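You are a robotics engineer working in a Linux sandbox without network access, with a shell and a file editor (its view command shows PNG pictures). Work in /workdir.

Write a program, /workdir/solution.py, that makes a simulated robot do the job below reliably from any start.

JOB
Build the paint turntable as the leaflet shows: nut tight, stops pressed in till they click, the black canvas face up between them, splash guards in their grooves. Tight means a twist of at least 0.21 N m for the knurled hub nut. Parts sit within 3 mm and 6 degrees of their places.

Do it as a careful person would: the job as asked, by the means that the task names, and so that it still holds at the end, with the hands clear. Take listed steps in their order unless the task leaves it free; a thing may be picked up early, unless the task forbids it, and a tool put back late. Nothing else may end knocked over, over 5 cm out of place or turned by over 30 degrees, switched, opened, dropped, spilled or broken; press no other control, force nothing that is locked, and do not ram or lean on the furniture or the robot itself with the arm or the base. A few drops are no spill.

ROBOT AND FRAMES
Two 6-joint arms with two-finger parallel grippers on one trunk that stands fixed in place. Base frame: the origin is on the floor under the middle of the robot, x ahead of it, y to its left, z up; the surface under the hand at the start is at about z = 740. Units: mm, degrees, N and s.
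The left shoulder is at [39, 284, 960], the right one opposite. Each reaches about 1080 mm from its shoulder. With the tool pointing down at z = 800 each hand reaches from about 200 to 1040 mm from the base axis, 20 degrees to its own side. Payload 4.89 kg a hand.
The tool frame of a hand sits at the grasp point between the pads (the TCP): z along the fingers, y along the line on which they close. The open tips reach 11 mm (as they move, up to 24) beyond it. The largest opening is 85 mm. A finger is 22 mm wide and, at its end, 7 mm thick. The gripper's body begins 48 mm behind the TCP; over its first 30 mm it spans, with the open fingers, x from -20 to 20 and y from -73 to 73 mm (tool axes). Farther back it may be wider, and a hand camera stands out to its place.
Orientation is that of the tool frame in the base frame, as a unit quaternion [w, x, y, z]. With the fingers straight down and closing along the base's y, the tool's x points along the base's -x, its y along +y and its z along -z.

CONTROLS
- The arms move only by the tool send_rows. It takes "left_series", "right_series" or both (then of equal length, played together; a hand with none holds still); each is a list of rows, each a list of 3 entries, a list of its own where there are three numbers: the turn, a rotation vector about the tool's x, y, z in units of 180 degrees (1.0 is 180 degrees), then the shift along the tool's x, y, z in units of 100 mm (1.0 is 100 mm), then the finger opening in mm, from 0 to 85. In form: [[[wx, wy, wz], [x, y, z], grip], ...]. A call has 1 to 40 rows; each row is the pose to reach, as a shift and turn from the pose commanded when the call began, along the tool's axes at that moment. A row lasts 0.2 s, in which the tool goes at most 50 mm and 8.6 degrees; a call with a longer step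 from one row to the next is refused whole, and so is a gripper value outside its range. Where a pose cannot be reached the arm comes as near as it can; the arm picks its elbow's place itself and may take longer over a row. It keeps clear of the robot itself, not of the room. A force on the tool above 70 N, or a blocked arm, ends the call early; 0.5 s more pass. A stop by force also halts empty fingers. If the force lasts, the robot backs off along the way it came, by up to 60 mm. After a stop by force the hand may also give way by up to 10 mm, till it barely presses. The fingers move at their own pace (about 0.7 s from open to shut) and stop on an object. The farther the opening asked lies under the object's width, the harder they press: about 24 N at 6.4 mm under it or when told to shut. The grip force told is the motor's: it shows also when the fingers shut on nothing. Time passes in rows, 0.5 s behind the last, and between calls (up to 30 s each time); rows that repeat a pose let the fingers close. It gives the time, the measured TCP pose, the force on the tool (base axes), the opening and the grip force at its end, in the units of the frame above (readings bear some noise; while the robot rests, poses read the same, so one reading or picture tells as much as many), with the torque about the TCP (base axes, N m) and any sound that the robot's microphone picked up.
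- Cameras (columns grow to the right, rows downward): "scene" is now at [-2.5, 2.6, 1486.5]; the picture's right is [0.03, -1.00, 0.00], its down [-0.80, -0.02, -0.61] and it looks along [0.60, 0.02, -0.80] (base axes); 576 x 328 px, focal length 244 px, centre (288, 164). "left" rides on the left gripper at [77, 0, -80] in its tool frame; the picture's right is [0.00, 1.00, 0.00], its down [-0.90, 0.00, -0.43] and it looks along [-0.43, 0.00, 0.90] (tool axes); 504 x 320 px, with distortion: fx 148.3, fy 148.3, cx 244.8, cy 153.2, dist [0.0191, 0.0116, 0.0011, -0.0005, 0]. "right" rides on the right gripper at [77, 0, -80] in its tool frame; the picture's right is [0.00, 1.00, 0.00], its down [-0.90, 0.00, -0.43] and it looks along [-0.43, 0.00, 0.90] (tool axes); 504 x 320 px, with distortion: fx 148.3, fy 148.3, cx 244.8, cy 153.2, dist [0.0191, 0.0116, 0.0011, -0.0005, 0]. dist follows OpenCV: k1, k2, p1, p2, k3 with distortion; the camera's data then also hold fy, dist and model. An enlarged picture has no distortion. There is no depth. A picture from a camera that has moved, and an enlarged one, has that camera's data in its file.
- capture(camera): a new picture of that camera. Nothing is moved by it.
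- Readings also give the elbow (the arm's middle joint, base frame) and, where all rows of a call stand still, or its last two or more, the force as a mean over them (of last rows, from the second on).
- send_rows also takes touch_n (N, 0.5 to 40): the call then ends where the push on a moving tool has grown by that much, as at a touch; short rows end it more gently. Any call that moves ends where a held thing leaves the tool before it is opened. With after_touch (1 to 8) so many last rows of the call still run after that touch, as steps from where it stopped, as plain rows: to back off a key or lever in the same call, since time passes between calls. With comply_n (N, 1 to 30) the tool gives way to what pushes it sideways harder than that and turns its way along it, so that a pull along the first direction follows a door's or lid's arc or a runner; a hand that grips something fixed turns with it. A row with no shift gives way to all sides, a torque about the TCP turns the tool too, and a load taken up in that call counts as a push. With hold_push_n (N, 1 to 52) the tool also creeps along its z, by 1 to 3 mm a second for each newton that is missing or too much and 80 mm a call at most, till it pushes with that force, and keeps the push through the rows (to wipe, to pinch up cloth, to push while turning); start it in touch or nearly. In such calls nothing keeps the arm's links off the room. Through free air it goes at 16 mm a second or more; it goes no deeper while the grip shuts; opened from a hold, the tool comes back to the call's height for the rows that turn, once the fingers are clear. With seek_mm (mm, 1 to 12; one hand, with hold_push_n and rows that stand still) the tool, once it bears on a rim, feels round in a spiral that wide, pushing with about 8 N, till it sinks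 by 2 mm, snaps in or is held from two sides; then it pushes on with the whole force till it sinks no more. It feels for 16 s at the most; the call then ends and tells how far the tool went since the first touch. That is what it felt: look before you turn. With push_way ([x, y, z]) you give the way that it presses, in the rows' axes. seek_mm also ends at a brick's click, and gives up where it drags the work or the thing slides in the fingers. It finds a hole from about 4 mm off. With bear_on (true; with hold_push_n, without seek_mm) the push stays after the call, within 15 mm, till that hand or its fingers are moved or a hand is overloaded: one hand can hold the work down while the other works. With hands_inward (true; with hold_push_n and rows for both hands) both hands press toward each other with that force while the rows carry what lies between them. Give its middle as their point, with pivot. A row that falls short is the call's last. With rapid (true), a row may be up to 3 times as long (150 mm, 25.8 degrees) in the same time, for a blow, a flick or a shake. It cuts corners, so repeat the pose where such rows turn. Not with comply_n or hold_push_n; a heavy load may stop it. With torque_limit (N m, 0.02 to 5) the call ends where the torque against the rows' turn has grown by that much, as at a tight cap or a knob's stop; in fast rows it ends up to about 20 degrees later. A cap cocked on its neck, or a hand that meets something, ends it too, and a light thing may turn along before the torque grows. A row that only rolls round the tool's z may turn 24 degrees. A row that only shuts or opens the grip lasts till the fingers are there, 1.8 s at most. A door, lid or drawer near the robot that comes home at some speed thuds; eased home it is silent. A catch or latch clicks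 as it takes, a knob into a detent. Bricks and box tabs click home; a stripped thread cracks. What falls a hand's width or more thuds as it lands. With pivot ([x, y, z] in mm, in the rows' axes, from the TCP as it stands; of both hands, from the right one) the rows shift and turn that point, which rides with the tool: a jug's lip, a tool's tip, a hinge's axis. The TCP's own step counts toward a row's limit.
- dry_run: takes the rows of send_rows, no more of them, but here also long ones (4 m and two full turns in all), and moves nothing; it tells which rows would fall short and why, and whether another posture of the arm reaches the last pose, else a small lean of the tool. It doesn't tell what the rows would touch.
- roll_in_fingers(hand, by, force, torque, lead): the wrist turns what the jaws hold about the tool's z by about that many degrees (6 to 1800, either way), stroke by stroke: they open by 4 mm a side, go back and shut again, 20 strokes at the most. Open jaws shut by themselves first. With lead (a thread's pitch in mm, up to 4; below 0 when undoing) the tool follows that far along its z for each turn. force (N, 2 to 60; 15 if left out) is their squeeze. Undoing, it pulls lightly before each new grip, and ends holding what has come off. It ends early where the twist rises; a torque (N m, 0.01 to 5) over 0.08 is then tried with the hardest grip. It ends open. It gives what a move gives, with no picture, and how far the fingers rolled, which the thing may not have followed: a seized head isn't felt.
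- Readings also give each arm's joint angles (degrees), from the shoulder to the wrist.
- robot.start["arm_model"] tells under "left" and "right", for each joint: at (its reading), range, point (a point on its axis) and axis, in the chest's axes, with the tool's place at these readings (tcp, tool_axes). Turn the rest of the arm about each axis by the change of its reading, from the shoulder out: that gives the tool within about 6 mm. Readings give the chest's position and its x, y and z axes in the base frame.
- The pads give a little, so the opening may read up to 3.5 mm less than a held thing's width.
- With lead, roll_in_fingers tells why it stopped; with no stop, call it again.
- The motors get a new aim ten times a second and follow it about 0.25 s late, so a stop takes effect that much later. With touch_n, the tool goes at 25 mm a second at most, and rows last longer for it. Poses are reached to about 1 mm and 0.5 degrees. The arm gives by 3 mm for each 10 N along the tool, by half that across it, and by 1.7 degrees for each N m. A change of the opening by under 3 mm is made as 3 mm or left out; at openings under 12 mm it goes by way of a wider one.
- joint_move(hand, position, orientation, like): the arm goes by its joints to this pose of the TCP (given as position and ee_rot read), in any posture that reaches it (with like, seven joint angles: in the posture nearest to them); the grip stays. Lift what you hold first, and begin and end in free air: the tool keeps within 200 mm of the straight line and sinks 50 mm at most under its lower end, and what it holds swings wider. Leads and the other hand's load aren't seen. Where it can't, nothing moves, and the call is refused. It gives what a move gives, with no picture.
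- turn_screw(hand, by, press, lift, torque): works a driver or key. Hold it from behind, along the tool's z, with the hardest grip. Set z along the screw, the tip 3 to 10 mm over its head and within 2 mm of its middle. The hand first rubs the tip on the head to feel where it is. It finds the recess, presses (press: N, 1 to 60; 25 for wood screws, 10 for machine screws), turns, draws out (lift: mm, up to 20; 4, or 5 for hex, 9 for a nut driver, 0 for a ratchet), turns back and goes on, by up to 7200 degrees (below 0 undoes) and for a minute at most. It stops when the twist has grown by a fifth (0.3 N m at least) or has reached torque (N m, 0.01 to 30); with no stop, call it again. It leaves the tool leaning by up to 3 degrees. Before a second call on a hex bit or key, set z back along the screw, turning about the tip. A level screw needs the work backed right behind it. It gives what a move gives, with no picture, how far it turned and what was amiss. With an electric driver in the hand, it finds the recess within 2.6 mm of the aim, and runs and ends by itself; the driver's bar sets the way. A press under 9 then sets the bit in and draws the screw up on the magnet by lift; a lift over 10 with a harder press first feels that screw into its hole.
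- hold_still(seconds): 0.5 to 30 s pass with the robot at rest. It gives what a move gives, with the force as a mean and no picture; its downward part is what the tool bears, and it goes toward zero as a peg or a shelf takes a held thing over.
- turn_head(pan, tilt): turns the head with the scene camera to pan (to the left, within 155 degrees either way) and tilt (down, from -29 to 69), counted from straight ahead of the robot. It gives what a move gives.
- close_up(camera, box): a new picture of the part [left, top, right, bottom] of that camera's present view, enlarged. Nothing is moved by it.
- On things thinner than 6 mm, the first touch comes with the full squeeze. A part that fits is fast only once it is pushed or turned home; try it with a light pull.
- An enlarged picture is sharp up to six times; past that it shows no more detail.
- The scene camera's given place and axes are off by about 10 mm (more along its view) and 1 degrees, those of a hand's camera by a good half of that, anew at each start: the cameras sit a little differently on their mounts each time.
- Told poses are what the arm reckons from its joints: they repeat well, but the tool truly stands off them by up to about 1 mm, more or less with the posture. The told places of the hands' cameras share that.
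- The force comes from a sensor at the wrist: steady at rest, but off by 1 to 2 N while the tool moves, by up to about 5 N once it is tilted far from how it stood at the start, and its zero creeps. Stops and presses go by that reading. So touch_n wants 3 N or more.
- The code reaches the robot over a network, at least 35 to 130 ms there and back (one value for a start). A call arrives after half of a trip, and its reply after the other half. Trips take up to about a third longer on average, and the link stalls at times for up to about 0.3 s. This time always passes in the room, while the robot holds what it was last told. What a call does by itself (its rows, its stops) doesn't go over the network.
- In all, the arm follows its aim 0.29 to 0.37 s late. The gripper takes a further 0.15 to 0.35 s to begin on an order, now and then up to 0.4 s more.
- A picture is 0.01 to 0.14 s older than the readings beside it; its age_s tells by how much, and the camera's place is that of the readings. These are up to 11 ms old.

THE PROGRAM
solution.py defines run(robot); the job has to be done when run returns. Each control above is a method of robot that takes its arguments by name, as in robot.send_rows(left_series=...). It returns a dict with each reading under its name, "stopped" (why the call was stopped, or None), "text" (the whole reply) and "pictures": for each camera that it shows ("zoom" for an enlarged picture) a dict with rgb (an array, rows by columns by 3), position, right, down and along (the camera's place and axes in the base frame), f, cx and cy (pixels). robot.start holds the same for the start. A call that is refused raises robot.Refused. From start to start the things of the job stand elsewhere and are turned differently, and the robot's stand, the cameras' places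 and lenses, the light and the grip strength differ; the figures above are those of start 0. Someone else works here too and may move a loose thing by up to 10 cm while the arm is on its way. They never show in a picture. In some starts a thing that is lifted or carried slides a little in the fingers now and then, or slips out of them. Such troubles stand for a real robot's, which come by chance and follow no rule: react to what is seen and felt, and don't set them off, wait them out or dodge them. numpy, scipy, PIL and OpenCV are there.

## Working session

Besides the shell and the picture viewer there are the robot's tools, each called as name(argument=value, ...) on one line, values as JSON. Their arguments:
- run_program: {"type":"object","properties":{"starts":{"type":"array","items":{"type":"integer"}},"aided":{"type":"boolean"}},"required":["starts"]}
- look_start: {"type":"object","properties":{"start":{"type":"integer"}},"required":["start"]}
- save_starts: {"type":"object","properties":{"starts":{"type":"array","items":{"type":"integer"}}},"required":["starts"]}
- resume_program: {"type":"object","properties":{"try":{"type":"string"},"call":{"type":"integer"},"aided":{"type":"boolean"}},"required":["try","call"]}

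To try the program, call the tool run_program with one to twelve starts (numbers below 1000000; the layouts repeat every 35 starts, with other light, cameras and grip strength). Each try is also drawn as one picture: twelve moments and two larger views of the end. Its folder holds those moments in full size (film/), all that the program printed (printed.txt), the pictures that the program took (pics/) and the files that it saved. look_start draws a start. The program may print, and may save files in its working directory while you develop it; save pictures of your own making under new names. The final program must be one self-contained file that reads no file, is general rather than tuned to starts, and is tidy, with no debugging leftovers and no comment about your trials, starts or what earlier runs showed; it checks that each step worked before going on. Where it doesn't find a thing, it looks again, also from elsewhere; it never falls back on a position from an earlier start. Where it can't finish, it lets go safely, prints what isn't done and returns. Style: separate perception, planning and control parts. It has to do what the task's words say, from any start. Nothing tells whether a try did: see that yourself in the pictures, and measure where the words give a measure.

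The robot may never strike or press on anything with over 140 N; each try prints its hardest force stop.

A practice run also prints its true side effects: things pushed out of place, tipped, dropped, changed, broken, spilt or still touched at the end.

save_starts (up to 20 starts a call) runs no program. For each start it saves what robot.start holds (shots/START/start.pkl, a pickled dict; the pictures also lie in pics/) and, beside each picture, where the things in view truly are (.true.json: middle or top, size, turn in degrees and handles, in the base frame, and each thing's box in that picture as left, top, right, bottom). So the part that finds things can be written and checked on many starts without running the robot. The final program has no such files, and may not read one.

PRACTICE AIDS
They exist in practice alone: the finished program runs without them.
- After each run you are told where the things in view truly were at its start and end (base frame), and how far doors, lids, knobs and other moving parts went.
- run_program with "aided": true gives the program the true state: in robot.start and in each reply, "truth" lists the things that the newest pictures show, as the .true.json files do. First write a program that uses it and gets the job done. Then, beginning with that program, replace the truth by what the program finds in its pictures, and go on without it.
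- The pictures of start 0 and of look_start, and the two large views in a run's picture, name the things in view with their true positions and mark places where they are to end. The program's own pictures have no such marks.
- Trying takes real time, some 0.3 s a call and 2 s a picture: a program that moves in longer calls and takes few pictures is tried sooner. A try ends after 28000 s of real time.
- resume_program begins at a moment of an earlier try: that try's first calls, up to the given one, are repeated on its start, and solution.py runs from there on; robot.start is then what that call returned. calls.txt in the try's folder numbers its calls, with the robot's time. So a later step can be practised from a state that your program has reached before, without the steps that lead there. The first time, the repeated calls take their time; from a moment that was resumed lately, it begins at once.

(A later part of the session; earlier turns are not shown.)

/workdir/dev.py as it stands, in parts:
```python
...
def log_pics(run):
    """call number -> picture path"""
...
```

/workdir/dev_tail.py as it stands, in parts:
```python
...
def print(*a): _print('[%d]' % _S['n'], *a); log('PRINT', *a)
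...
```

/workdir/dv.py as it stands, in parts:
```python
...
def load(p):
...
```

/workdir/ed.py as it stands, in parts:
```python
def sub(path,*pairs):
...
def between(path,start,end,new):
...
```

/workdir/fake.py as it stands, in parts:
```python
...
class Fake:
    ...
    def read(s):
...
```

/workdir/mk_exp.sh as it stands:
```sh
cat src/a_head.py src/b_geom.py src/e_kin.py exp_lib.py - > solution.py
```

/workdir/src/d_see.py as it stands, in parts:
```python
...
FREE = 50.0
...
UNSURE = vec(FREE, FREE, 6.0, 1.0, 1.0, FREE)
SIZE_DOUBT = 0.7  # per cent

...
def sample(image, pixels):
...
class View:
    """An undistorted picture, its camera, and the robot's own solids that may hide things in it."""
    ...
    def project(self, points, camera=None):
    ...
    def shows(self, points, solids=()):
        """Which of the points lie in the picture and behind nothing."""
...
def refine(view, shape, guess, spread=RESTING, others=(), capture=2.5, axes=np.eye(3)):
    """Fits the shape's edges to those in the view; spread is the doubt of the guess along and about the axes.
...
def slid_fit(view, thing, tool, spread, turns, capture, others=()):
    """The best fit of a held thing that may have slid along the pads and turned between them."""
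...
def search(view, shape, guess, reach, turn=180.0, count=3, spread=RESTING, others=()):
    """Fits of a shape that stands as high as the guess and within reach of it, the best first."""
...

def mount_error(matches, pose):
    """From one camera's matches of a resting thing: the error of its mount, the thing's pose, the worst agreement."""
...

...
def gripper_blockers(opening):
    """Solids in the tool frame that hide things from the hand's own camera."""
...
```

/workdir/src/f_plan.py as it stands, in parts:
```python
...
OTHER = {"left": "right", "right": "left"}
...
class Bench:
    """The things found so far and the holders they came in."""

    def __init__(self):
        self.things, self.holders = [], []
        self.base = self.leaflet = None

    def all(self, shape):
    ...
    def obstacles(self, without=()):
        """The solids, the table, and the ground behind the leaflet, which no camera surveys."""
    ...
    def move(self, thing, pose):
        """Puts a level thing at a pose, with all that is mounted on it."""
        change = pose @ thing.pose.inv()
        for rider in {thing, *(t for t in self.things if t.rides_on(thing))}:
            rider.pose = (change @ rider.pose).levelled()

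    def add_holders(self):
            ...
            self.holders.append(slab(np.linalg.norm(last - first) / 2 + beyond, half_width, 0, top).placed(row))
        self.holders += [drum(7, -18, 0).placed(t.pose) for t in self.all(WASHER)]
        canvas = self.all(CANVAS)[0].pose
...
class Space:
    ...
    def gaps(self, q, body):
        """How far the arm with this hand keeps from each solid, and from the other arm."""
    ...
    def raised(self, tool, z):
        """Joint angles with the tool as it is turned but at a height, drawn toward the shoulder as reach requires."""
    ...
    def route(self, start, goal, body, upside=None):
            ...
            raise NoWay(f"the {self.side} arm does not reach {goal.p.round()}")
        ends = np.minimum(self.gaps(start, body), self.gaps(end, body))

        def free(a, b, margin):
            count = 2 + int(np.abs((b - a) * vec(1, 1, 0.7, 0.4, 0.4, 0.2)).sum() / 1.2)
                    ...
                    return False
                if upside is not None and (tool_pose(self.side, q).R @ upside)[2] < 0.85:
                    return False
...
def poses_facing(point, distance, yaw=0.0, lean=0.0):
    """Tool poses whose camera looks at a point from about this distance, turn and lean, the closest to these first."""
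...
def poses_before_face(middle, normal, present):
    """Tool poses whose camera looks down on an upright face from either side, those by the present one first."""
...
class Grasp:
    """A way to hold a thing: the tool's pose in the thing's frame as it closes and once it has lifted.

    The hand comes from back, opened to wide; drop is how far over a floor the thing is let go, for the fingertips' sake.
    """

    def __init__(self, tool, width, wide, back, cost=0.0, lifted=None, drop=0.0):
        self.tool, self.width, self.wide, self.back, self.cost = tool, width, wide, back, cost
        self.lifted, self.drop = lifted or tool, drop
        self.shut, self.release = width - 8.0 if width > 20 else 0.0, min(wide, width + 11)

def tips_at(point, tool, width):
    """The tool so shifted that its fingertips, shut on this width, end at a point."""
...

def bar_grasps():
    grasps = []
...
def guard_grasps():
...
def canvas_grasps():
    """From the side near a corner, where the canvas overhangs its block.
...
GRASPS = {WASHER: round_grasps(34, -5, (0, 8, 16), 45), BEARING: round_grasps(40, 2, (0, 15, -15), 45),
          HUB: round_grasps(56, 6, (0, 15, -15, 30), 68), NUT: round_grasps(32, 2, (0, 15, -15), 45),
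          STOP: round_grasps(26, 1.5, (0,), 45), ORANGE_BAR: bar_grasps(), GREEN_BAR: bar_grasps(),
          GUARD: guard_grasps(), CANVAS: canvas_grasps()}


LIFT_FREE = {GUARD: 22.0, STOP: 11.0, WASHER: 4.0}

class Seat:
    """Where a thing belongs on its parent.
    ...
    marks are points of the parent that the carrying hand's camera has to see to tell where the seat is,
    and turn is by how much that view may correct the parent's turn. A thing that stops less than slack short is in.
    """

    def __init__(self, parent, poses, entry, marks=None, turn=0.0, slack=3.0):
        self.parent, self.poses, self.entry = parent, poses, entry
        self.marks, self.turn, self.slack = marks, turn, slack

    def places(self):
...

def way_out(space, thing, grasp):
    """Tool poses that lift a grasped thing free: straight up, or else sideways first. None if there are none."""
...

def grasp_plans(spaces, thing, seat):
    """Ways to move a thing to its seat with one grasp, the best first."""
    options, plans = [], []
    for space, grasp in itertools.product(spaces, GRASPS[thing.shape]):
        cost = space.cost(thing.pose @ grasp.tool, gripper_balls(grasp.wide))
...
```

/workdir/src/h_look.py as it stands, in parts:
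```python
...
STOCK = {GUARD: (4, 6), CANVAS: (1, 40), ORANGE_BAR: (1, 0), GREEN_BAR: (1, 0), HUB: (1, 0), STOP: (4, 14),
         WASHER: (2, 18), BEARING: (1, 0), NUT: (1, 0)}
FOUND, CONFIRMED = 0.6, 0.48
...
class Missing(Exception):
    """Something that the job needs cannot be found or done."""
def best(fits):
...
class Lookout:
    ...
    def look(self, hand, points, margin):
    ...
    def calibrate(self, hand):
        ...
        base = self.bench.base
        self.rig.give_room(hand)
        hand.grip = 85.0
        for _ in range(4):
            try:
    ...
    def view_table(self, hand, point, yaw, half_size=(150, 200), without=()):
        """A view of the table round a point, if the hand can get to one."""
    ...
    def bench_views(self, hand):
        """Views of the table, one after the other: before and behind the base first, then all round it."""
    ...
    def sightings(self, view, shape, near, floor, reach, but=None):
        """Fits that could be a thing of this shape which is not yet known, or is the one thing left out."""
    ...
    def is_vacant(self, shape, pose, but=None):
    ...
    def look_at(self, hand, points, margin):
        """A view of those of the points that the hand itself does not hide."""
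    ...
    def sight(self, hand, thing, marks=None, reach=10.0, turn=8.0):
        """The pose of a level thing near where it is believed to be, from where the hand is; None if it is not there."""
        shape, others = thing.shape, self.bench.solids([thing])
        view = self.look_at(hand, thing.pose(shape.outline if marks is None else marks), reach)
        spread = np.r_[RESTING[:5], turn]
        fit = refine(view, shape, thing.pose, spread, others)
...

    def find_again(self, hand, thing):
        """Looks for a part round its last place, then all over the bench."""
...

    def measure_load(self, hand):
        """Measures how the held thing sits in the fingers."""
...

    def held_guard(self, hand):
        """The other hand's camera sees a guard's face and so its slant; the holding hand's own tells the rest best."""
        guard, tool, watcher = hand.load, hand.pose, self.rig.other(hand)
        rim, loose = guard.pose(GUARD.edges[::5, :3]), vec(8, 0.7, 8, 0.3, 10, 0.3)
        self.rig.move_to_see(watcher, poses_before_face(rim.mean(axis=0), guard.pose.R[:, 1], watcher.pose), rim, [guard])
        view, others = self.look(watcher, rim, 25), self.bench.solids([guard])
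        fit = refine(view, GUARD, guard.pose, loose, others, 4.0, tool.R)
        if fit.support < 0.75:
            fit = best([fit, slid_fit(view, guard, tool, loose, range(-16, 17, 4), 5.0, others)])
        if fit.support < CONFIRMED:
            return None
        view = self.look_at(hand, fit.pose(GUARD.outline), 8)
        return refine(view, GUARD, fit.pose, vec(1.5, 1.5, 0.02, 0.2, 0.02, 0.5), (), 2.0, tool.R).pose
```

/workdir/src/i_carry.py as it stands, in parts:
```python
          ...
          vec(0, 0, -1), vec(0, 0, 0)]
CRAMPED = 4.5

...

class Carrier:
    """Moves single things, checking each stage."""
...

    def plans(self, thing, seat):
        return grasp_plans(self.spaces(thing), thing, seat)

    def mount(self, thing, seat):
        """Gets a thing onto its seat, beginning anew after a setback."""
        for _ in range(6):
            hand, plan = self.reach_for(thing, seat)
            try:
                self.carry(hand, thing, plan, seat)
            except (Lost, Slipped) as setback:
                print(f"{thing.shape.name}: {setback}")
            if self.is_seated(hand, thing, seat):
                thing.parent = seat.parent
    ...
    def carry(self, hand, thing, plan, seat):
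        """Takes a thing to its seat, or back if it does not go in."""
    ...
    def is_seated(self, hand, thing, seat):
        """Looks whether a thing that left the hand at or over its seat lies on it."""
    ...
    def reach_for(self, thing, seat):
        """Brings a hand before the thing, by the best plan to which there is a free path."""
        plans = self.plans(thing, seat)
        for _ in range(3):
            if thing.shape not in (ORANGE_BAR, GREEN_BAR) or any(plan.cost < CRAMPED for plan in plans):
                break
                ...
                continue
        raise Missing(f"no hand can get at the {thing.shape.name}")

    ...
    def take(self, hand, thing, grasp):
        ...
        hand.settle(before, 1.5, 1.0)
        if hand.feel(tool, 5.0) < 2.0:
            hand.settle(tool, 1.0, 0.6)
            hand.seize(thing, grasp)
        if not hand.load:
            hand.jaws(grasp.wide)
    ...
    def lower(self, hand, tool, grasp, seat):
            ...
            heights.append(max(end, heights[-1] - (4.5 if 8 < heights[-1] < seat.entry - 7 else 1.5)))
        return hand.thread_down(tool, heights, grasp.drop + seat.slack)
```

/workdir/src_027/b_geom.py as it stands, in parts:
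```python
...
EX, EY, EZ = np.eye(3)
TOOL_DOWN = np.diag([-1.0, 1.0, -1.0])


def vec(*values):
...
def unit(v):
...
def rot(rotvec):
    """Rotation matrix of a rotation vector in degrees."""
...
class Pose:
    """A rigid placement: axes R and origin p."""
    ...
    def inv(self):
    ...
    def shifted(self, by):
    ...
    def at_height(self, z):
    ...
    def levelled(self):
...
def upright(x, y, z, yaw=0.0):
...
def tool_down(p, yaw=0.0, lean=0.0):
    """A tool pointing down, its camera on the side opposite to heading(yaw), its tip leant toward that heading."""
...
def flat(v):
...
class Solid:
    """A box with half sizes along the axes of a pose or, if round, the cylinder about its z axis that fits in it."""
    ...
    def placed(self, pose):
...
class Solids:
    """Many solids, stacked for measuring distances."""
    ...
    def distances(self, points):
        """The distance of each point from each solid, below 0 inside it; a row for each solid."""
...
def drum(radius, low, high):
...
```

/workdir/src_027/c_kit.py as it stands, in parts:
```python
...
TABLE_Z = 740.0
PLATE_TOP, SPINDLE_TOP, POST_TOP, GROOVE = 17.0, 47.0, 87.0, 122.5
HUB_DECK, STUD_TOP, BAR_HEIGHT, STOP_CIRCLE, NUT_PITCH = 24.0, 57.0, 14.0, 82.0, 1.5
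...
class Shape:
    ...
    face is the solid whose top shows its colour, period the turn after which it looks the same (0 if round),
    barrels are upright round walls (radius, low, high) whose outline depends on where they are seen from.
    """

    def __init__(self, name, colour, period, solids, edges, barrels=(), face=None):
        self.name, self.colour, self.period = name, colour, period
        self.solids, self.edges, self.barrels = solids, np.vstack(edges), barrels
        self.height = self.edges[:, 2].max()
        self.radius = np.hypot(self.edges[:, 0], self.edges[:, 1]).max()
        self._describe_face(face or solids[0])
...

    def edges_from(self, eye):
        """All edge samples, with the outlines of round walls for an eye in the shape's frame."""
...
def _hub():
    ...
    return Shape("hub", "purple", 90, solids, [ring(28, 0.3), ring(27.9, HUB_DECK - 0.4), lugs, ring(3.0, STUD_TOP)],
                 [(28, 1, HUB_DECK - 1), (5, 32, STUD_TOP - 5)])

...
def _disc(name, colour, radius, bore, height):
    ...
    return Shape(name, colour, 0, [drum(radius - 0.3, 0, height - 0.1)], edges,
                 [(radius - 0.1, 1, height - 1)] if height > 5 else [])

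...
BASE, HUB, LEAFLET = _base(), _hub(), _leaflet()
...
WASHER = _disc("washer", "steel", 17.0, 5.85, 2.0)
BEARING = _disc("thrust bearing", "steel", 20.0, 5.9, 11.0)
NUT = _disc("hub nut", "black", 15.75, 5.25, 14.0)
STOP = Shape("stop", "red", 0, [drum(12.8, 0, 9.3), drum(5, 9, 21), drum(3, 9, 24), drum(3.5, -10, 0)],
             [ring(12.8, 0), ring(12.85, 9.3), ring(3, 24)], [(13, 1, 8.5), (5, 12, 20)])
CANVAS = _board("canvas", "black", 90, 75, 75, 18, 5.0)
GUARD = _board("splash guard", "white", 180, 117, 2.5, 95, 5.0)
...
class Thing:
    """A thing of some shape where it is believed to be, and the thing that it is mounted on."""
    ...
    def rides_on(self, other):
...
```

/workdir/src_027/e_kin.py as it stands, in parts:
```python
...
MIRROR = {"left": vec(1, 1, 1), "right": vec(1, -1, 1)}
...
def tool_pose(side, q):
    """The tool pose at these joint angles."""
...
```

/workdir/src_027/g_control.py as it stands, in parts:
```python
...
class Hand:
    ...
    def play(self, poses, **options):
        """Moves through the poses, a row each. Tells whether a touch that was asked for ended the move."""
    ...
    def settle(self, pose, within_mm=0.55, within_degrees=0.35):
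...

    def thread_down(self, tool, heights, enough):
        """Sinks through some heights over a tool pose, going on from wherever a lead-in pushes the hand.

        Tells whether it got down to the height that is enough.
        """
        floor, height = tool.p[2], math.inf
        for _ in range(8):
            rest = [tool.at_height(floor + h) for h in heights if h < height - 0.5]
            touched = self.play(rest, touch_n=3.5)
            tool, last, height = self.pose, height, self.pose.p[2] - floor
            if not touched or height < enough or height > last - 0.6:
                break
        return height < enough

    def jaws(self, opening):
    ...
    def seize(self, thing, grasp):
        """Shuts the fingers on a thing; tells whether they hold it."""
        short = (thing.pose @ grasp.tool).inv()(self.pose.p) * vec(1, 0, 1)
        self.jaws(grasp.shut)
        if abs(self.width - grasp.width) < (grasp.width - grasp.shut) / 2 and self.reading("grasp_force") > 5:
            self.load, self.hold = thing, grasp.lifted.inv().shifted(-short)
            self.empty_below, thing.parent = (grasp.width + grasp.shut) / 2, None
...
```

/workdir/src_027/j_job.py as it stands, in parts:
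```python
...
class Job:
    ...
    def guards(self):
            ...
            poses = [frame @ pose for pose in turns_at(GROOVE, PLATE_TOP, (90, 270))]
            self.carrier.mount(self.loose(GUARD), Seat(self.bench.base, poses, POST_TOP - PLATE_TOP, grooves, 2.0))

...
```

View /workdir/v/a.png

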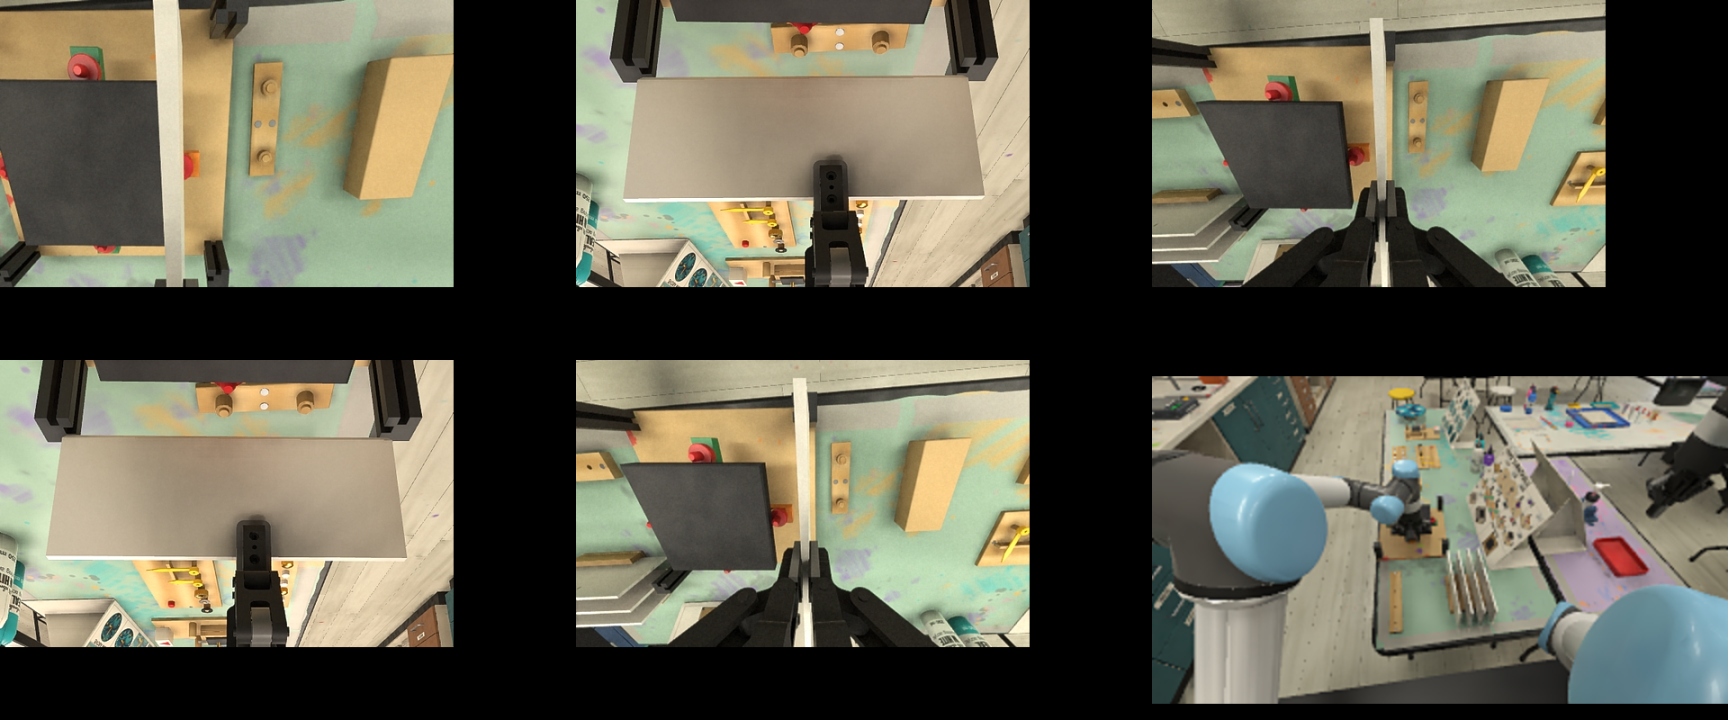

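```bash
cd /workdir; cp -r src src_028; python3 - <<'E'
from ed import *
# ---- geometry / kit
sub('src/b_geom.py','TOOL_DOWN = np.diag([-1.0, 1.0, -1.0])\n','TOOL_DOWN = np.diag([-1.0, 1.0, -1.0])\nASKEW = 2.5  # a thing tilted less than this counts as level\n')
sub('src/c_kit.py','''    barrels are upright round walls (radius, low, high) whose outline depends on where they are seen from.
    """

    def __init__(self, name, colour, period, solids, edges, barrels=(), face=None):
        self.name, self.colour, self.period = name, colour, period
        self.solids, self.edges, self.barrels = solids, np.vstack(edges), barrels
        self.height = self.edges[:, 2].max()
''','''    barrels are upright round walls (radius, low, high) whose outline depends on where they are seen from,
    and rests are the tilts at which it may come to lie when it falls.
    """

    def __init__(self, name, colour, period, solids, edges, barrels=(), face=None, rests=()):
        self.name, self.colour, self.period, self.rests = name, colour, period, rests
        self.solids, self.edges, self.barrels = solids, np.vstack(edges), barrels
        self.height, self.middle = self.edges[:, 2].max(), solids[0].pose.p
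''',
'''    def edges_from(self, eye):''','''    def laid(self, R, spot):
        """The pose with these axes in which the shape's middle lies over a spot and its lowest edge as high as that."""
        return Pose(spot - flat(R @ self.middle) - (self.edges[:, :3] @ R[2]).min() * EZ, R)

    def edges_from(self, eye):''',
'''                 [(28, 1, HUB_DECK - 1), (5, 32, STUD_TOP - 5)])''','''                 [(28, 1, HUB_DECK - 1), (5, 32, STUD_TOP - 5)], rests=(25, 90, 130))''',
'''                 [(radius - 0.1, 1, height - 1)] if height > 5 else [])''','''                 [(radius - 0.1, 1, height - 1)] if height > 5 else [], rests=(25, 55, 90))''',
'''[(13, 1, 8.5), (5, 12, 20)])''','''[(13, 1, 8.5), (5, 12, 20)], rests=(46, 90, 125))''')
# ---- perception
sub('src/d_see.py','SIZE_DOUBT =','FALLEN = vec(20.0, 20.0, 20.0, 10.0, 10.0, FREE)\nSIZE_DOUBT =',
'def mount_error','''def patches(view, shape, centre, reach, count, others):
    """Places as high as centre and within reach of it that show a patch of the shape's colour and size."""
    ticks = np.arange(-reach, reach, shape.radius / 6)
    grid = centre + np.stack(np.meshgrid(ticks, ticks, 0), axis=-1)[:, :, 0]
    tint = sample(view.tint(shape.colour), view.project(grid))
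    tint[tint > 0] *= view.shows(grid[tint > 0], others)
    score = cv2.GaussianBlur(tint, (0, 0), 3.5) - cv2.GaussianBlur(tint, (0, 0), 9)
    peaks = (score == cv2.dilate(score, np.ones((11, 11)))) & (score > 0.15)
    return grid[peaks][np.argsort(-score[peaks])[:count]]


def fallen_fits(view, shape, spot, reach, others):
    """Fits of a shape that leans or lies on its side, on a floor as high as a spot and within reach of that."""
    def refined(pose, capture):
        return refine(view, shape, pose, FALLEN, others, capture, pose.R)

    fits = search(view, shape, upright(*spot), reach, spread=FALLEN, others=others)
    spins = np.arange(0, shape.period or 1, 30)
    for middle in patches(view, shape, spot + shape.radius * EZ, reach, 2, others) if shape.rests else ():
        turns = [rot(yaw * EZ) @ rot(tilt * EY) @ rot(spin * EZ)
                 for tilt in shape.rests for yaw in range(0, 360, 30) for spin in spins]
        tries = [refined(Pose(middle - R @ shape.middle, R), 0.35 * shape.radius) for R in turns]
        fits += sorted(tries, key=lambda fit: -fit.support)[:3]
    return [max(fit, refined(fit.pose, 2.5), key=lambda f: f.merit) for fit in fits if fit.merit > 0.35]


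def mount_error''')
# ---- planning
sub('src/f_plan.py','''    """The things found so far and the holders they came in."""

    def __init__(self):
        self.things, self.holders = [], []
''','''    """The things found so far, the holders they came in, and the spots of the bare table where some of them lay."""

    def __init__(self):
        self.things, self.holders, self.spots = [], [], []
''',
'''        """Puts a level thing at a pose, with all that is mounted on it."""
        change = pose @ thing.pose.inv()
        for rider in {thing, *(t for t in self.things if t.rides_on(thing))}:
            rider.pose = (change @ rider.pose).levelled()
''','''        """Puts a thing at a pose, with all that is mounted on it."""
        change = pose @ thing.pose.inv()
        for rider in (t for t in self.things if t.rides_on(thing)):
            rider.pose = (change @ rider.pose).levelled()
        thing.pose = pose

    def gap_under(self, thing, pose):
        """How far a thing at this pose would be from the nearest thing that could bear it."""
        return Solids(self.obstacles([thing])).distances(pose(thing.shape.edges[:, :3])).min()
''',
'''        self.holders += [drum(7, -18, 0)''','''        self.spots = [t.pose.p for t in self.things if t.pose.p[2] < TABLE_Z + 1]
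        self.holders += [drum(7, -18, 0)''',
'''        ends = np.minimum(self.gaps(start, body), self.gaps(end, body))
''','''        ends = np.minimum(self.gaps(start, body), self.gaps(end, body))
        least_up = None if upside is None else min(here.R[2] @ upside, goal.R[2] @ upside) - 0.15
''',
'''(tool_pose(self.side, q).R @ upside)[2] < 0.85:''','''tool_pose(self.side, q).R[2] @ upside < least_up:''',
'''    The hand comes from back, opened to wide; drop is how far over a floor the thing is let go, for the fingertips' sake.
    """

    def __init__(self, tool, width, wide, back, cost=0.0, lifted=None, drop=0.0):
        self.tool, self.width, self.wide, self.back, self.cost = tool, width, wide, back, cost
        self.lifted, self.drop = lifted or tool, drop
''','''    The hand comes from back, opened to wide. drop is how far over a floor the thing is let go, for the fingertips'
    sake; a pinch is taken with the fingertips on the floor.
    """

    def __init__(self, tool, width, wide, back, cost=0.0, lifted=None, drop=0.0, is_pinch=False):
        self.tool, self.width, self.wide, self.back, self.cost = tool, width, wide, back, cost
        self.lifted, self.drop, self.is_pinch = lifted or tool, drop, is_pinch
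''',
'def bar_grasps','''def slanting_grasps(shape, width, depth):
    """Across a round thing from any direction, the fingertips this far past its middle."""
    tools = [(tool_down(EZ, yaw, lean), lean) for yaw in range(0, 360, 15) for lean in range(-90, 91, 15)]
    return [Grasp(tips_at(shape.middle + depth * tool.R[:, 2], tool, width), width, width + gap, -45 * tool.R[:, 2],
                  0.3 + abs(lean) / 40 + (13 - gap) / 10) for tool, lean in tools for gap in (13, 7)]


def pinches(width):
    return [Grasp(tips_at(0.2 * EZ, tool_down(EZ, yaw), width), width, width + 8, 35 * EZ, 1.0, is_pinch=True)
            for yaw in range(0, 360, 15)]


def bar_grasps''',
'''          GUARD: guard_grasps(), CANVAS: canvas_grasps()}


''','''          GUARD: guard_grasps(), CANVAS: canvas_grasps()}
AWKWARD_GRASPS = {WASHER: slanting_grasps(WASHER, 34, 4) + pinches(34), BEARING: slanting_grasps(BEARING, 40, 4),
                  HUB: slanting_grasps(HUB, 56, 7), NUT: slanting_grasps(NUT, 32, 4), STOP: slanting_grasps(STOP, 26, 4)}
''',
'''and turn is by how much that view may correct the parent's turn. A thing that stops less than slack short is in.
    """

    def __init__(self, parent, poses, entry, marks=None, turn=0.0, slack=3.0):
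        self.parent, self.poses, self.entry = parent, poses, entry
        self.marks, self.turn, self.slack = marks, turn, slack
''','''and turn is by how much that view may correct the parent's turn. A thing that stops less than slack short is in;
    over the last stretch, as long as snug, it may rub.
    """

    def __init__(self, parent, poses, entry, marks=None, turn=0.0, slack=3.0, snug=0.0):
        self.parent, self.poses, self.entry = parent, poses, entry
        self.marks, self.turn, self.slack, self.snug = marks, turn, slack, snug
''',
'def way_out','''def righting_seat(bench, thing):
    """Free places on the table where a thing that lies on its side, once tipped up, falls onto its foot."""
    shape, pose, solids = thing.shape, thing.pose, Solids(bench.solids([thing]))
    spots = [spot for spot in bench.spots if solids.distances(spot[None] + 5 * EZ).min() > shape.radius + 12]
    hinge, tilts = unit(np.cross(EZ, pose.R[:, 2])), (46,) if shape is STOP else (0, 22, 44)
    poses = [shape.laid(rot(yaw * EZ) @ rot((tilt - pose.tilt) * hinge) @ pose.R, spot)
             for spot in spots for tilt in tilts for yaw in range(0, 360, 30)]
    return Seat(Thing(shape, Pose()), poses, 6.0, slack=6.0)


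def way_out''',
'''def grasp_plans(spaces, thing, seat):
    """Ways to move a thing to its seat with one grasp, the best first."""
    options, plans = [], []
    for space, grasp in itertools.product(spaces, GRASPS[thing.shape]):''','''def grasp_plans(spaces, thing, seat, grasps):
    """Ways to move a thing to its seat with one of the grasps, the best first."""
    options, plans = [], []
    for space, grasp in itertools.product(spaces, grasps if seat.poses else ()):''')
# ---- control
sub('src/g_control.py','''    def thread_down(self, tool, heights, enough):
        """Sinks through some heights over a tool pose, going on from wherever a lead-in pushes the hand.

        Tells whether it got down to the height that is enough.
        """
        floor, height = tool.p[2], math.inf
        for _ in range(8):
            rest = [tool.at_height(floor + h) for h in heights if h < height - 0.5]
            touched = self.play(rest, touch_n=3.5)
''','''    def thread_down(self, tool, heights, enough, snug):
        """Sinks through some heights over a tool pose, going on from wherever a lead-in pushes the hand.

        Below the height snug it pushes harder. Tells whether it got down to the height that is enough.
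        """
        floor, height = tool.p[2], math.inf
        for _ in range(10):
            rest = [tool.at_height(floor + h) for h in heights if h < height - 0.5]
            touched = self.play(rest, touch_n=8.0 if height < snug else 3.5)
''',
'''        short = (thing.pose @ grasp.tool).inv()(self.pose.p) * vec(1, 0, 1)
        self.jaws(grasp.shut)
''','''        self.jaws(grasp.shut)
        short = (thing.pose @ grasp.tool).inv()(self.pose.p) * vec(1, 0, 1)
''')
sub('src/i_carry.py','''class Carrier:''','''class Cramped(Missing):
    """No hand can get at a thing, or with it to its seat."""


class Carrier:''',
'''    def plans(self, thing, seat):
        return grasp_plans(self.spaces(thing), thing, seat)
''','''    def next_seat(self, thing, seat):
        """The thing's seat or, if it lies on its side, a place to right it first."""
        return righting_seat(self.bench, thing) if thing.pose.tilt > ON_SIDE else seat

    def plans(self, thing, seat):
        spaces, usual = self.spaces(thing), GRASPS[thing.shape]
        plans = grasp_plans(spaces, thing, seat, usual) if thing.pose.tilt < ASKEW else []
        return plans or grasp_plans(spaces, thing, seat, usual + AWKWARD_GRASPS.get(thing.shape, []))
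''',
'CRAMPED = 4.5','CRAMPED, ON_SIDE = 4.5, 60.0',
'''        for _ in range(6):
            hand, plan = self.reach_for(thing, seat)
            try:
                self.carry(hand, thing, plan, seat)
            except (Lost, Slipped) as setback:
                print(f"{thing.shape.name}: {setback}")
            if self.is_seated(hand, thing, seat):''','''        for _ in range(8):
            goal = self.next_seat(thing, seat)
            hand, plan = self.reach_for(thing, goal)
            try:
                self.carry(hand, thing, plan, goal)
            except (Lost, Slipped) as setback:
                print(f"{thing.shape.name}: {setback}")
            if goal is seat and self.is_seated(hand, thing, seat):''',
'''        raise Missing(f"no hand can get at the {thing.shape.name}")''','''        raise Cramped(f"no hand can get at the {thing.shape.name}")''',
'''        if hand.feel(tool, 5.0) < 2.0:
            hand.settle(tool, 1.0, 0.6)
            hand.seize(thing, grasp)
''','''        if grasp.is_pinch:
            hand.settle(tool.raised(8))
            if 0 < hand.feel(tool.raised(-5), 4.0, 1.0) < 6.5:
                hand.seize(thing, grasp)
        elif hand.feel(tool, 5.0) < 2.0:
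            hand.settle(tool, 1.0, 0.6)
            hand.seize(thing, grasp)
''',
'''        for _ in range(3):
            if seat.marks is None:''','''        self.rig.give_room(hand)
        for _ in range(3):
            if seat.marks is None:''',
'''grasp.drop + seat.slack)''','''grasp.drop + seat.slack, seat.snug)''')
# ---- lookout
sub('src/h_look.py','''        """The pose of a level thing near where it is believed to be, from where the hand is; None if it is not there."""
        shape, others = thing.shape, self.bench.solids([thing])
        view = self.look_at(hand, thing.pose(shape.outline if marks is None else marks), reach)
''','''        """The pose of a thing near where it is believed to be, from where the hand is; None if it is not there."""
        shape, others = thing.shape, self.bench.solids([thing])
        view = self.look_at(hand, thing.pose(shape.outline if marks is None else marks), reach)
        if thing.pose.tilt > ASKEW:
            fit = refine(view, shape, thing.pose, FALLEN, others, 4.0, thing.pose.R)
            return self.grounded(thing, fit) if fit.merit > CONFIRMED else None
''')
between('src/h_look.py','    def find_again','    def measure_load','''    def grounded(self, thing, fit):
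        """The pose of a fit, moved along the line of sight onto the table or the plate if it nearly lies there."""
        pose, way = fit.pose, fit.pose(thing.shape.middle) - fit.match.view.camera.p
        rim = pose(thing.shape.edges[:, :3])
        on_plate = np.abs(self.bench.base.pose.inv()(rim)[:, :2]).max(axis=1) < 134
        gap = (rim[:, 2] - TABLE_Z - PLATE_TOP * on_plate).min()
        if pose.tilt < ASKEW:
            pose, gap = pose.levelled(), pose.p[2] - TABLE_Z - PLATE_TOP * on_plate.any()
        return pose.shifted(gap * way / max(-way[2], 80)) if abs(gap) < 4 + np.linalg.norm(way) / 50 else pose

    def resting_poses(self, view, thing, near, reach):
        """Where a view shows a part that was moved or fell, the likeliest first; lying flat is likelier than not."""
        def is_possible(pose):
            return (self.is_vacant(shape, pose, thing) and self.bench.gap_under(thing, pose) < 8
                    and pose(shape.edges[:, :3])[:, 2].min() > TABLE_Z - 3)

        shape, others = thing.shape, self.bench.solids([thing])
        found = [(fit.merit + 0.06, fit.pose.levelled().at_height(TABLE_Z + floor))
                 for floor in {0, PLATE_TOP, STOCK[shape][1]}
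                 for fit in self.sightings(view, shape, near, TABLE_Z + floor, reach, thing)]
        found = [(merit, pose) for merit, pose in found if is_possible(pose)]
        if shape not in (GUARD, CANVAS) and all(merit < 0.9 for merit, _ in found):
            found += [(fit.merit, self.grounded(thing, fit)) for floor in (0, PLATE_TOP, 60)
                      for fit in fallen_fits(view, shape, vec(*near[:2], TABLE_Z + floor), reach, others)
                      if fit.merit > FOUND and fit.shown > 0.4]
        return [pose for _, pose in sorted(found, key=lambda f: -f[0]) if is_possible(pose)]

    def examine(self, hand, thing):
        """Looks from near at where a part seems to lie; tells whether it does, and notes how."""
        middle, rim = thing.pose(thing.shape.middle), thing.pose(thing.shape.outline)
        for yaw in (0, -70 * MIRROR[hand.side][1]):
            try:
                self.rig.move_to_see(hand, poses_facing(middle, 160 + thing.shape.radius, yaw), rim + EZ, [thing])
            except NoWay:
                continue
            for pose in self.resting_poses(self.look_at(hand, rim, 20), thing, middle, 35)[:1]:
                thing.pose = pose
                return True
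        return False

    def find_again(self, hand, thing):
        """Looks for a part round its last place, then all over the bench."""
        last = thing.pose.p.copy()
        thing.parent, hand.grip = None, 85.0

        def views():
            for yaw in (0, -90, 90):
                yield from self.view_table(hand, vec(*last[:2], TABLE_Z), yaw, (140, 150), [thing])
            yield from self.bench_views(hand)

        for view, point in views():
            tried = []
            for pose in self.resting_poses(view, thing, point, 280):
                if len(tried) < 2 and all(pose.gap(other)[0] > 40 for other in tried):
                    thing.pose = pose
                    if self.examine(hand, thing):
                        return
                    tried.append(pose)
        raise Missing(f"the {thing.shape.name} is gone or lies so that it cannot be taken")

''')
between('src/h_look.py','    def held_guard',None,'''    def held_guard(self, hand):
        """The other hand's camera sees the guard's face, and how that stands to the posts in the same picture."""
        guard, base, watcher = hand.load, self.bench.base, self.rig.other(hand)
        rim, in_plane = guard.pose(GUARD.edges[::5, :3]), vec(8, 0.05, 8, 0.05, 10, 0.05)
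        self.rig.move_to_see(watcher, poses_before_face(rim.mean(axis=0), guard.pose.R[:, 1], watcher.pose), rim, [guard])
        view, others = self.look(watcher, rim, 32), self.bench.solids([guard])
        self.rig.park(watcher)
        posts = refine(view, BASE, base.pose, vec(2, 2, 2, 0.2, 0.2, 0.2), self.bench.solids([base]))
        if posts.support > CONFIRMED:
            view.camera = base.pose @ posts.pose.inv() @ view.camera
        fit = refine(view, GUARD, guard.pose, in_plane, others, 4.0, hand.pose.R)
        if fit.support < 0.75:
            fit = best([fit, slid_fit(view, guard, hand.pose, in_plane, range(-16, 17, 4), 5.0, others)])
        return fit.pose if fit.support > CONFIRMED else None
''')
sub('src/j_job.py','''POST_TOP - PLATE_TOP, grooves, 2.0))''','''POST_TOP - PLATE_TOP, grooves, 2.0,
                                                       snug=58.0))''')
E
cat > t29.py <<'E'
"""replay guard watcher pictures"""
exec(open('t20.py').read().rsplit('\nif __name__',1)[0])
import pickle
def cases(run):
    f=open(f'runs/{run}/cases.pkl','rb')
    while True:
        try: yield pickle.load(f)
        except EOFError: return
def un(o):
    if isinstance(o,tuple) and o and o[0]=='Pose': return Pose(o[1],o[2])
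    if isinstance(o,tuple) and o and o[0]=='Solid': return Solid(Pose(o[1],o[2]),o[3],o[4])
    if isinstance(o,list): return [un(x) for x in o]
    return o
if __name__=='__main__':
 for run in sys.argv[1:]:
  P=log_pics(run); S=json.load(open(f'runs/{run}/state_13.json')); base=None
  for c in cases(run):
    if c['kind']=='sight' and c['shape']=='base' and c['result']: base=un(c['result'])
    if c['kind']=='load' and c['shape']=='splash guard':
        o=OTHER[c['side']]; view=View(pic(P[c['n']-1]),Pose(*S['hands'][o]['mount']),[s.placed(un(c['tool'])) for s in gripper_blockers(5)],S['hands'][o]['brightness'])
        g=un(c['guess']); tool=un(c['tool']); others=un(c['others']); old=un(c['result'])
        posts=refine(view,BASE,base,vec(2,2,2,.2,.2,.2),others[7:]+[s.placed(g) for s in GUARD.solids])
        view.camera=base@posts.pose.inv()@view.camera
        fit=refine(view,GUARD,g,vec(8,.05,8,.05,10,.05),others,4.,tool.R)
        Tg=min((t for t in c['truth'] if 'guard' in t['name']),key=lambda t:np.linalg.norm(t['centre']-g((0,0,47.5)))); Tb=[t for t in c['truth'] if 'base' in t['name']][0]
        rel=lambda p:(p((0,0,47.5))-base((0,0,43.5))-np.array(Tg['centre'])+Tb['centre'])@g.R
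        print(run,c['n'],'posts %.2f n%d'%(posts.support,posts.count),(posts.pose.p-base.p)@g.R,'guard %.2f'%fit.support,'new',rel(fit.pose),'old',rel(old),'tilt %.2f %.2f'%(fit.pose.tilt,old.tilt),Tg['tilt'])
E
python3 t29.py 028_start0 028_start1 028_start10 028_start12 | cut -c4-
```

```text
_start0 333 posts 0.97 n108 [-1.05 -0.16 -0.08] guard 0.94 new [-0.86 -0.29  0.21] old [-2.28 -0.12  0.24] tilt 0.17 0.40 0
_start0 344 posts 0.97 n110 [-0.82 -0.24 -0.15] guard 0.96 new [-0.68 -0.15  0.31] old [-2.82 -0.1   0.07] tilt 0.64 0.36 1
_start0 356 posts 0.98 n109 [-0.73 -0.15 -0.15] guard 0.98 new [-0.03 -0.04  0.32] old [-0.58 -0.45  0.23] tilt 0.26 0.48 0
_start0 373 posts 0.96 n109 [-0.96 -0.26 -0.13] guard 0.96 new [-0.61 -0.7  -0.08] old [-2.89 -0.58 -0.29] tilt 0.11 0.31 0
_start0 382 posts 0.89 n108 [-0.85 -0.35 -0.28] guard 0.97 new [-0.65  0.09 -0.19] old [-1.82  0.1  -0.52] tilt 1.71 1.47 2
_start0 393 posts 0.97 n109 [-1.05 -0.15 -0.15] guard 0.98 new [-0.34 -0.11  0.58] old [-1.96 -0.12  0.41] tilt 0.23 0.29 0
_start0 403 posts 0.97 n108 [-1.08 -0.2  -0.22] guard 0.97 new [-0.23  0.15  0.33] old [-1.05  0.44  0.19] tilt 0.46 0.44 0
_start0 412 posts 0.91 n110 [-0.99 -0.27 -0.18] guard 0.97 new [-0.41 -0.03  0.08] old [-2.28 -0.54 -0.14] tilt 1.76 1.54 2
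_start0 422 posts 0.97 n110 [-0.88 -0.29 -0.31] guard 0.98 new [-0.91 -0.43  0.42] old [-2.43  0.23  0.07] tilt 0.37 0.55 0
_start1 342 posts 0.97 n88 [-0.13  0.8  -0.11] guard 0.76 new [ 1.    0.18 -0.1 ] old [ 1.81 -0.11 -0.56] tilt 0.02 0.12 0
_start1 361 posts 0.93 n118 [0.55 0.19 0.42] guard 0.68 new [-0.83 -0.45 -0.19] old [0.32 0.14 1.32] tilt 0.19 0.04 0
_start1 384 posts 0.90 n149 [-0.43  0.32 -0.06] guard 0.87 new [ 0.06 -0.83  0.2 ] old [ 0.44 -0.37  0.61] tilt 0.45 0.44 1
_start1 405 posts 0.91 n93 [-1.33 -0.29  0.24] guard 0.71 new [ 0.61 -1.6  -1.46] old [ 1.18 -1.2   0.28] tilt 0.23 0.79 0
_start10 348 posts 0.97 n78 [-1.03  0.11  1.21] guard 0.80 new [ 1.13  0.61 -0.16] old [-0.07  0.06  1.03] tilt 0.27 0.40 0
_start10 370 posts 0.86 n119 [-0.93  0.29  0.17] guard 0.73 new [ 0.03  0.01 -0.13] old [-0.41  0.76  0.86] tilt 0.22 0.30 0
_start10 387 posts 0.75 n146 [-1.24 -0.79 -0.74] guard 0.84 new [-0.32 -0.9   1.1 ] old [-1.13 -0.2   0.4 ] tilt 0.45 0.91 0
_start10 407 posts 0.86 n95 [ 0.32 -0.98  0.69] guard 0.75 new [ 0.22 -1.18 -1.21] old [ 0.25 -0.46  1.15] tilt 0.33 0.53 0
_start12 342 posts 0.90 n109 [ 0.63 -1.72 -0.83] guard 0.83 new [ 0.07 -1.28  1.52] old [ 1.51 -0.78 -0.24] tilt 2.08 2.00 2
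_start12 354 posts 0.94 n108 [ 0.83 -1.27 -0.39] guard 0.91 new [-0.15 -0.2   0.55] old [ 1.3  -0.27 -0.6 ] tilt 0.23 0.25 1
_start12 366 posts 0.94 n108 [ 0.47 -1.53 -0.58] guard 0.93 new [-0.02 -0.39  0.29] old [ 1.47 -0.15 -1.34] tilt 0.20 0.24 1
_start12 375 posts 0.93 n109 [ 0.7  -1.72 -0.64] guard 0.95 new [ 0.64 -0.79  0.96] old [ 2.24 -0.77 -0.86] tilt 0.53 0.45 1
_start12 386 posts 0.92 n108 [ 0.36 -1.47 -0.57] guard 0.92 new [ 0.42 -0.14 -0.02] old [ 1.74 -0.12 -1.46] tilt 0.47 0.50 1
_start12 403 posts 0.87 n120 [-0.55 -0.67 -0.11] guard 0.69 new [ 0.41 -0.09 -0.23] old [1.55 0.45 0.15] tilt 2.62 2.53 3
_start12 414 posts 0.86 n125 [-0.83 -0.8  -0.18] guard 0.82 new [ 0.26  0.87 -0.45] old [ 1.02  0.77 -1.27] tilt 0.15 0.34 1
_start12 427 posts 0.86 n123 [-1.49 -0.7  -0.12] guard 0.81 new [ 0.61  0.95 -0.25] old [ 0.15  1.34 -0.96] tilt 0.87 0.58 1
_start12 446 posts 0.89 n146 [ 0.65 -0.76 -0.47] guard 0.85 new [ 0.6  -0.02  0.73] old [2.55 0.32 0.22] tilt 0.59 0.79 1
_start12 458 posts 0.83 n159 [ 0.07 -1.14 -0.74] guard 0.89 new [-0.02  0.02  0.55] old [ 1.49 -0.08 -0.41] tilt 0.40 0.39 0
_start12 471 posts 0.87 n155 [-0.42 -1.2  -0.7 ] guard 0.91 new [ 0.02 -0.4   0.01] old [ 1.33 -0.56 -1.17] tilt 0.41 0.40 1
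_start12 481 posts 0.85 n157 [-0.02 -1.13 -0.68] guard 0.88 new [ 0.34 -0.4   0.39] old [ 1.87 -0.55 -0.73] tilt 0.42 0.43 1
_start12 491 posts 0.87 n156 [ 0.01 -1.1  -0.68] guard 0.90 new [-0.5   0.06  0.36] old [ 1.32  0.45 -0.74] tilt 0.84 0.90 1
_start12 501 posts 0.87 n154 [-0.33 -1.85 -1.03] guard 0.89 new [-0.01 -1.17  0.36] old [ 1.09 -1.52 -1.52] tilt 0.27 0.25 1
_start12 513 posts 0.82 n151 [-0.14 -1.17 -0.71] guard 0.91 new [-0.08 -0.01  0.44] old [ 1.23  0.24 -0.66] tilt 2.53 2.64 3
_start12 524 posts 0.85 n141 [ 0.27 -1.22 -0.71] guard 0.91 new [ 0.4  -0.14  0.31] old [ 2.11 -0.48 -0.62] tilt 0.43 0.44 1
_start12 535 posts 0.90 n141 [ 0.3  -0.99 -0.55] guard 0.87 new [ 0.28  0.32 -0.2 ] old [ 2.4   0.58 -1.04] tilt 0.21 0.25 1
```

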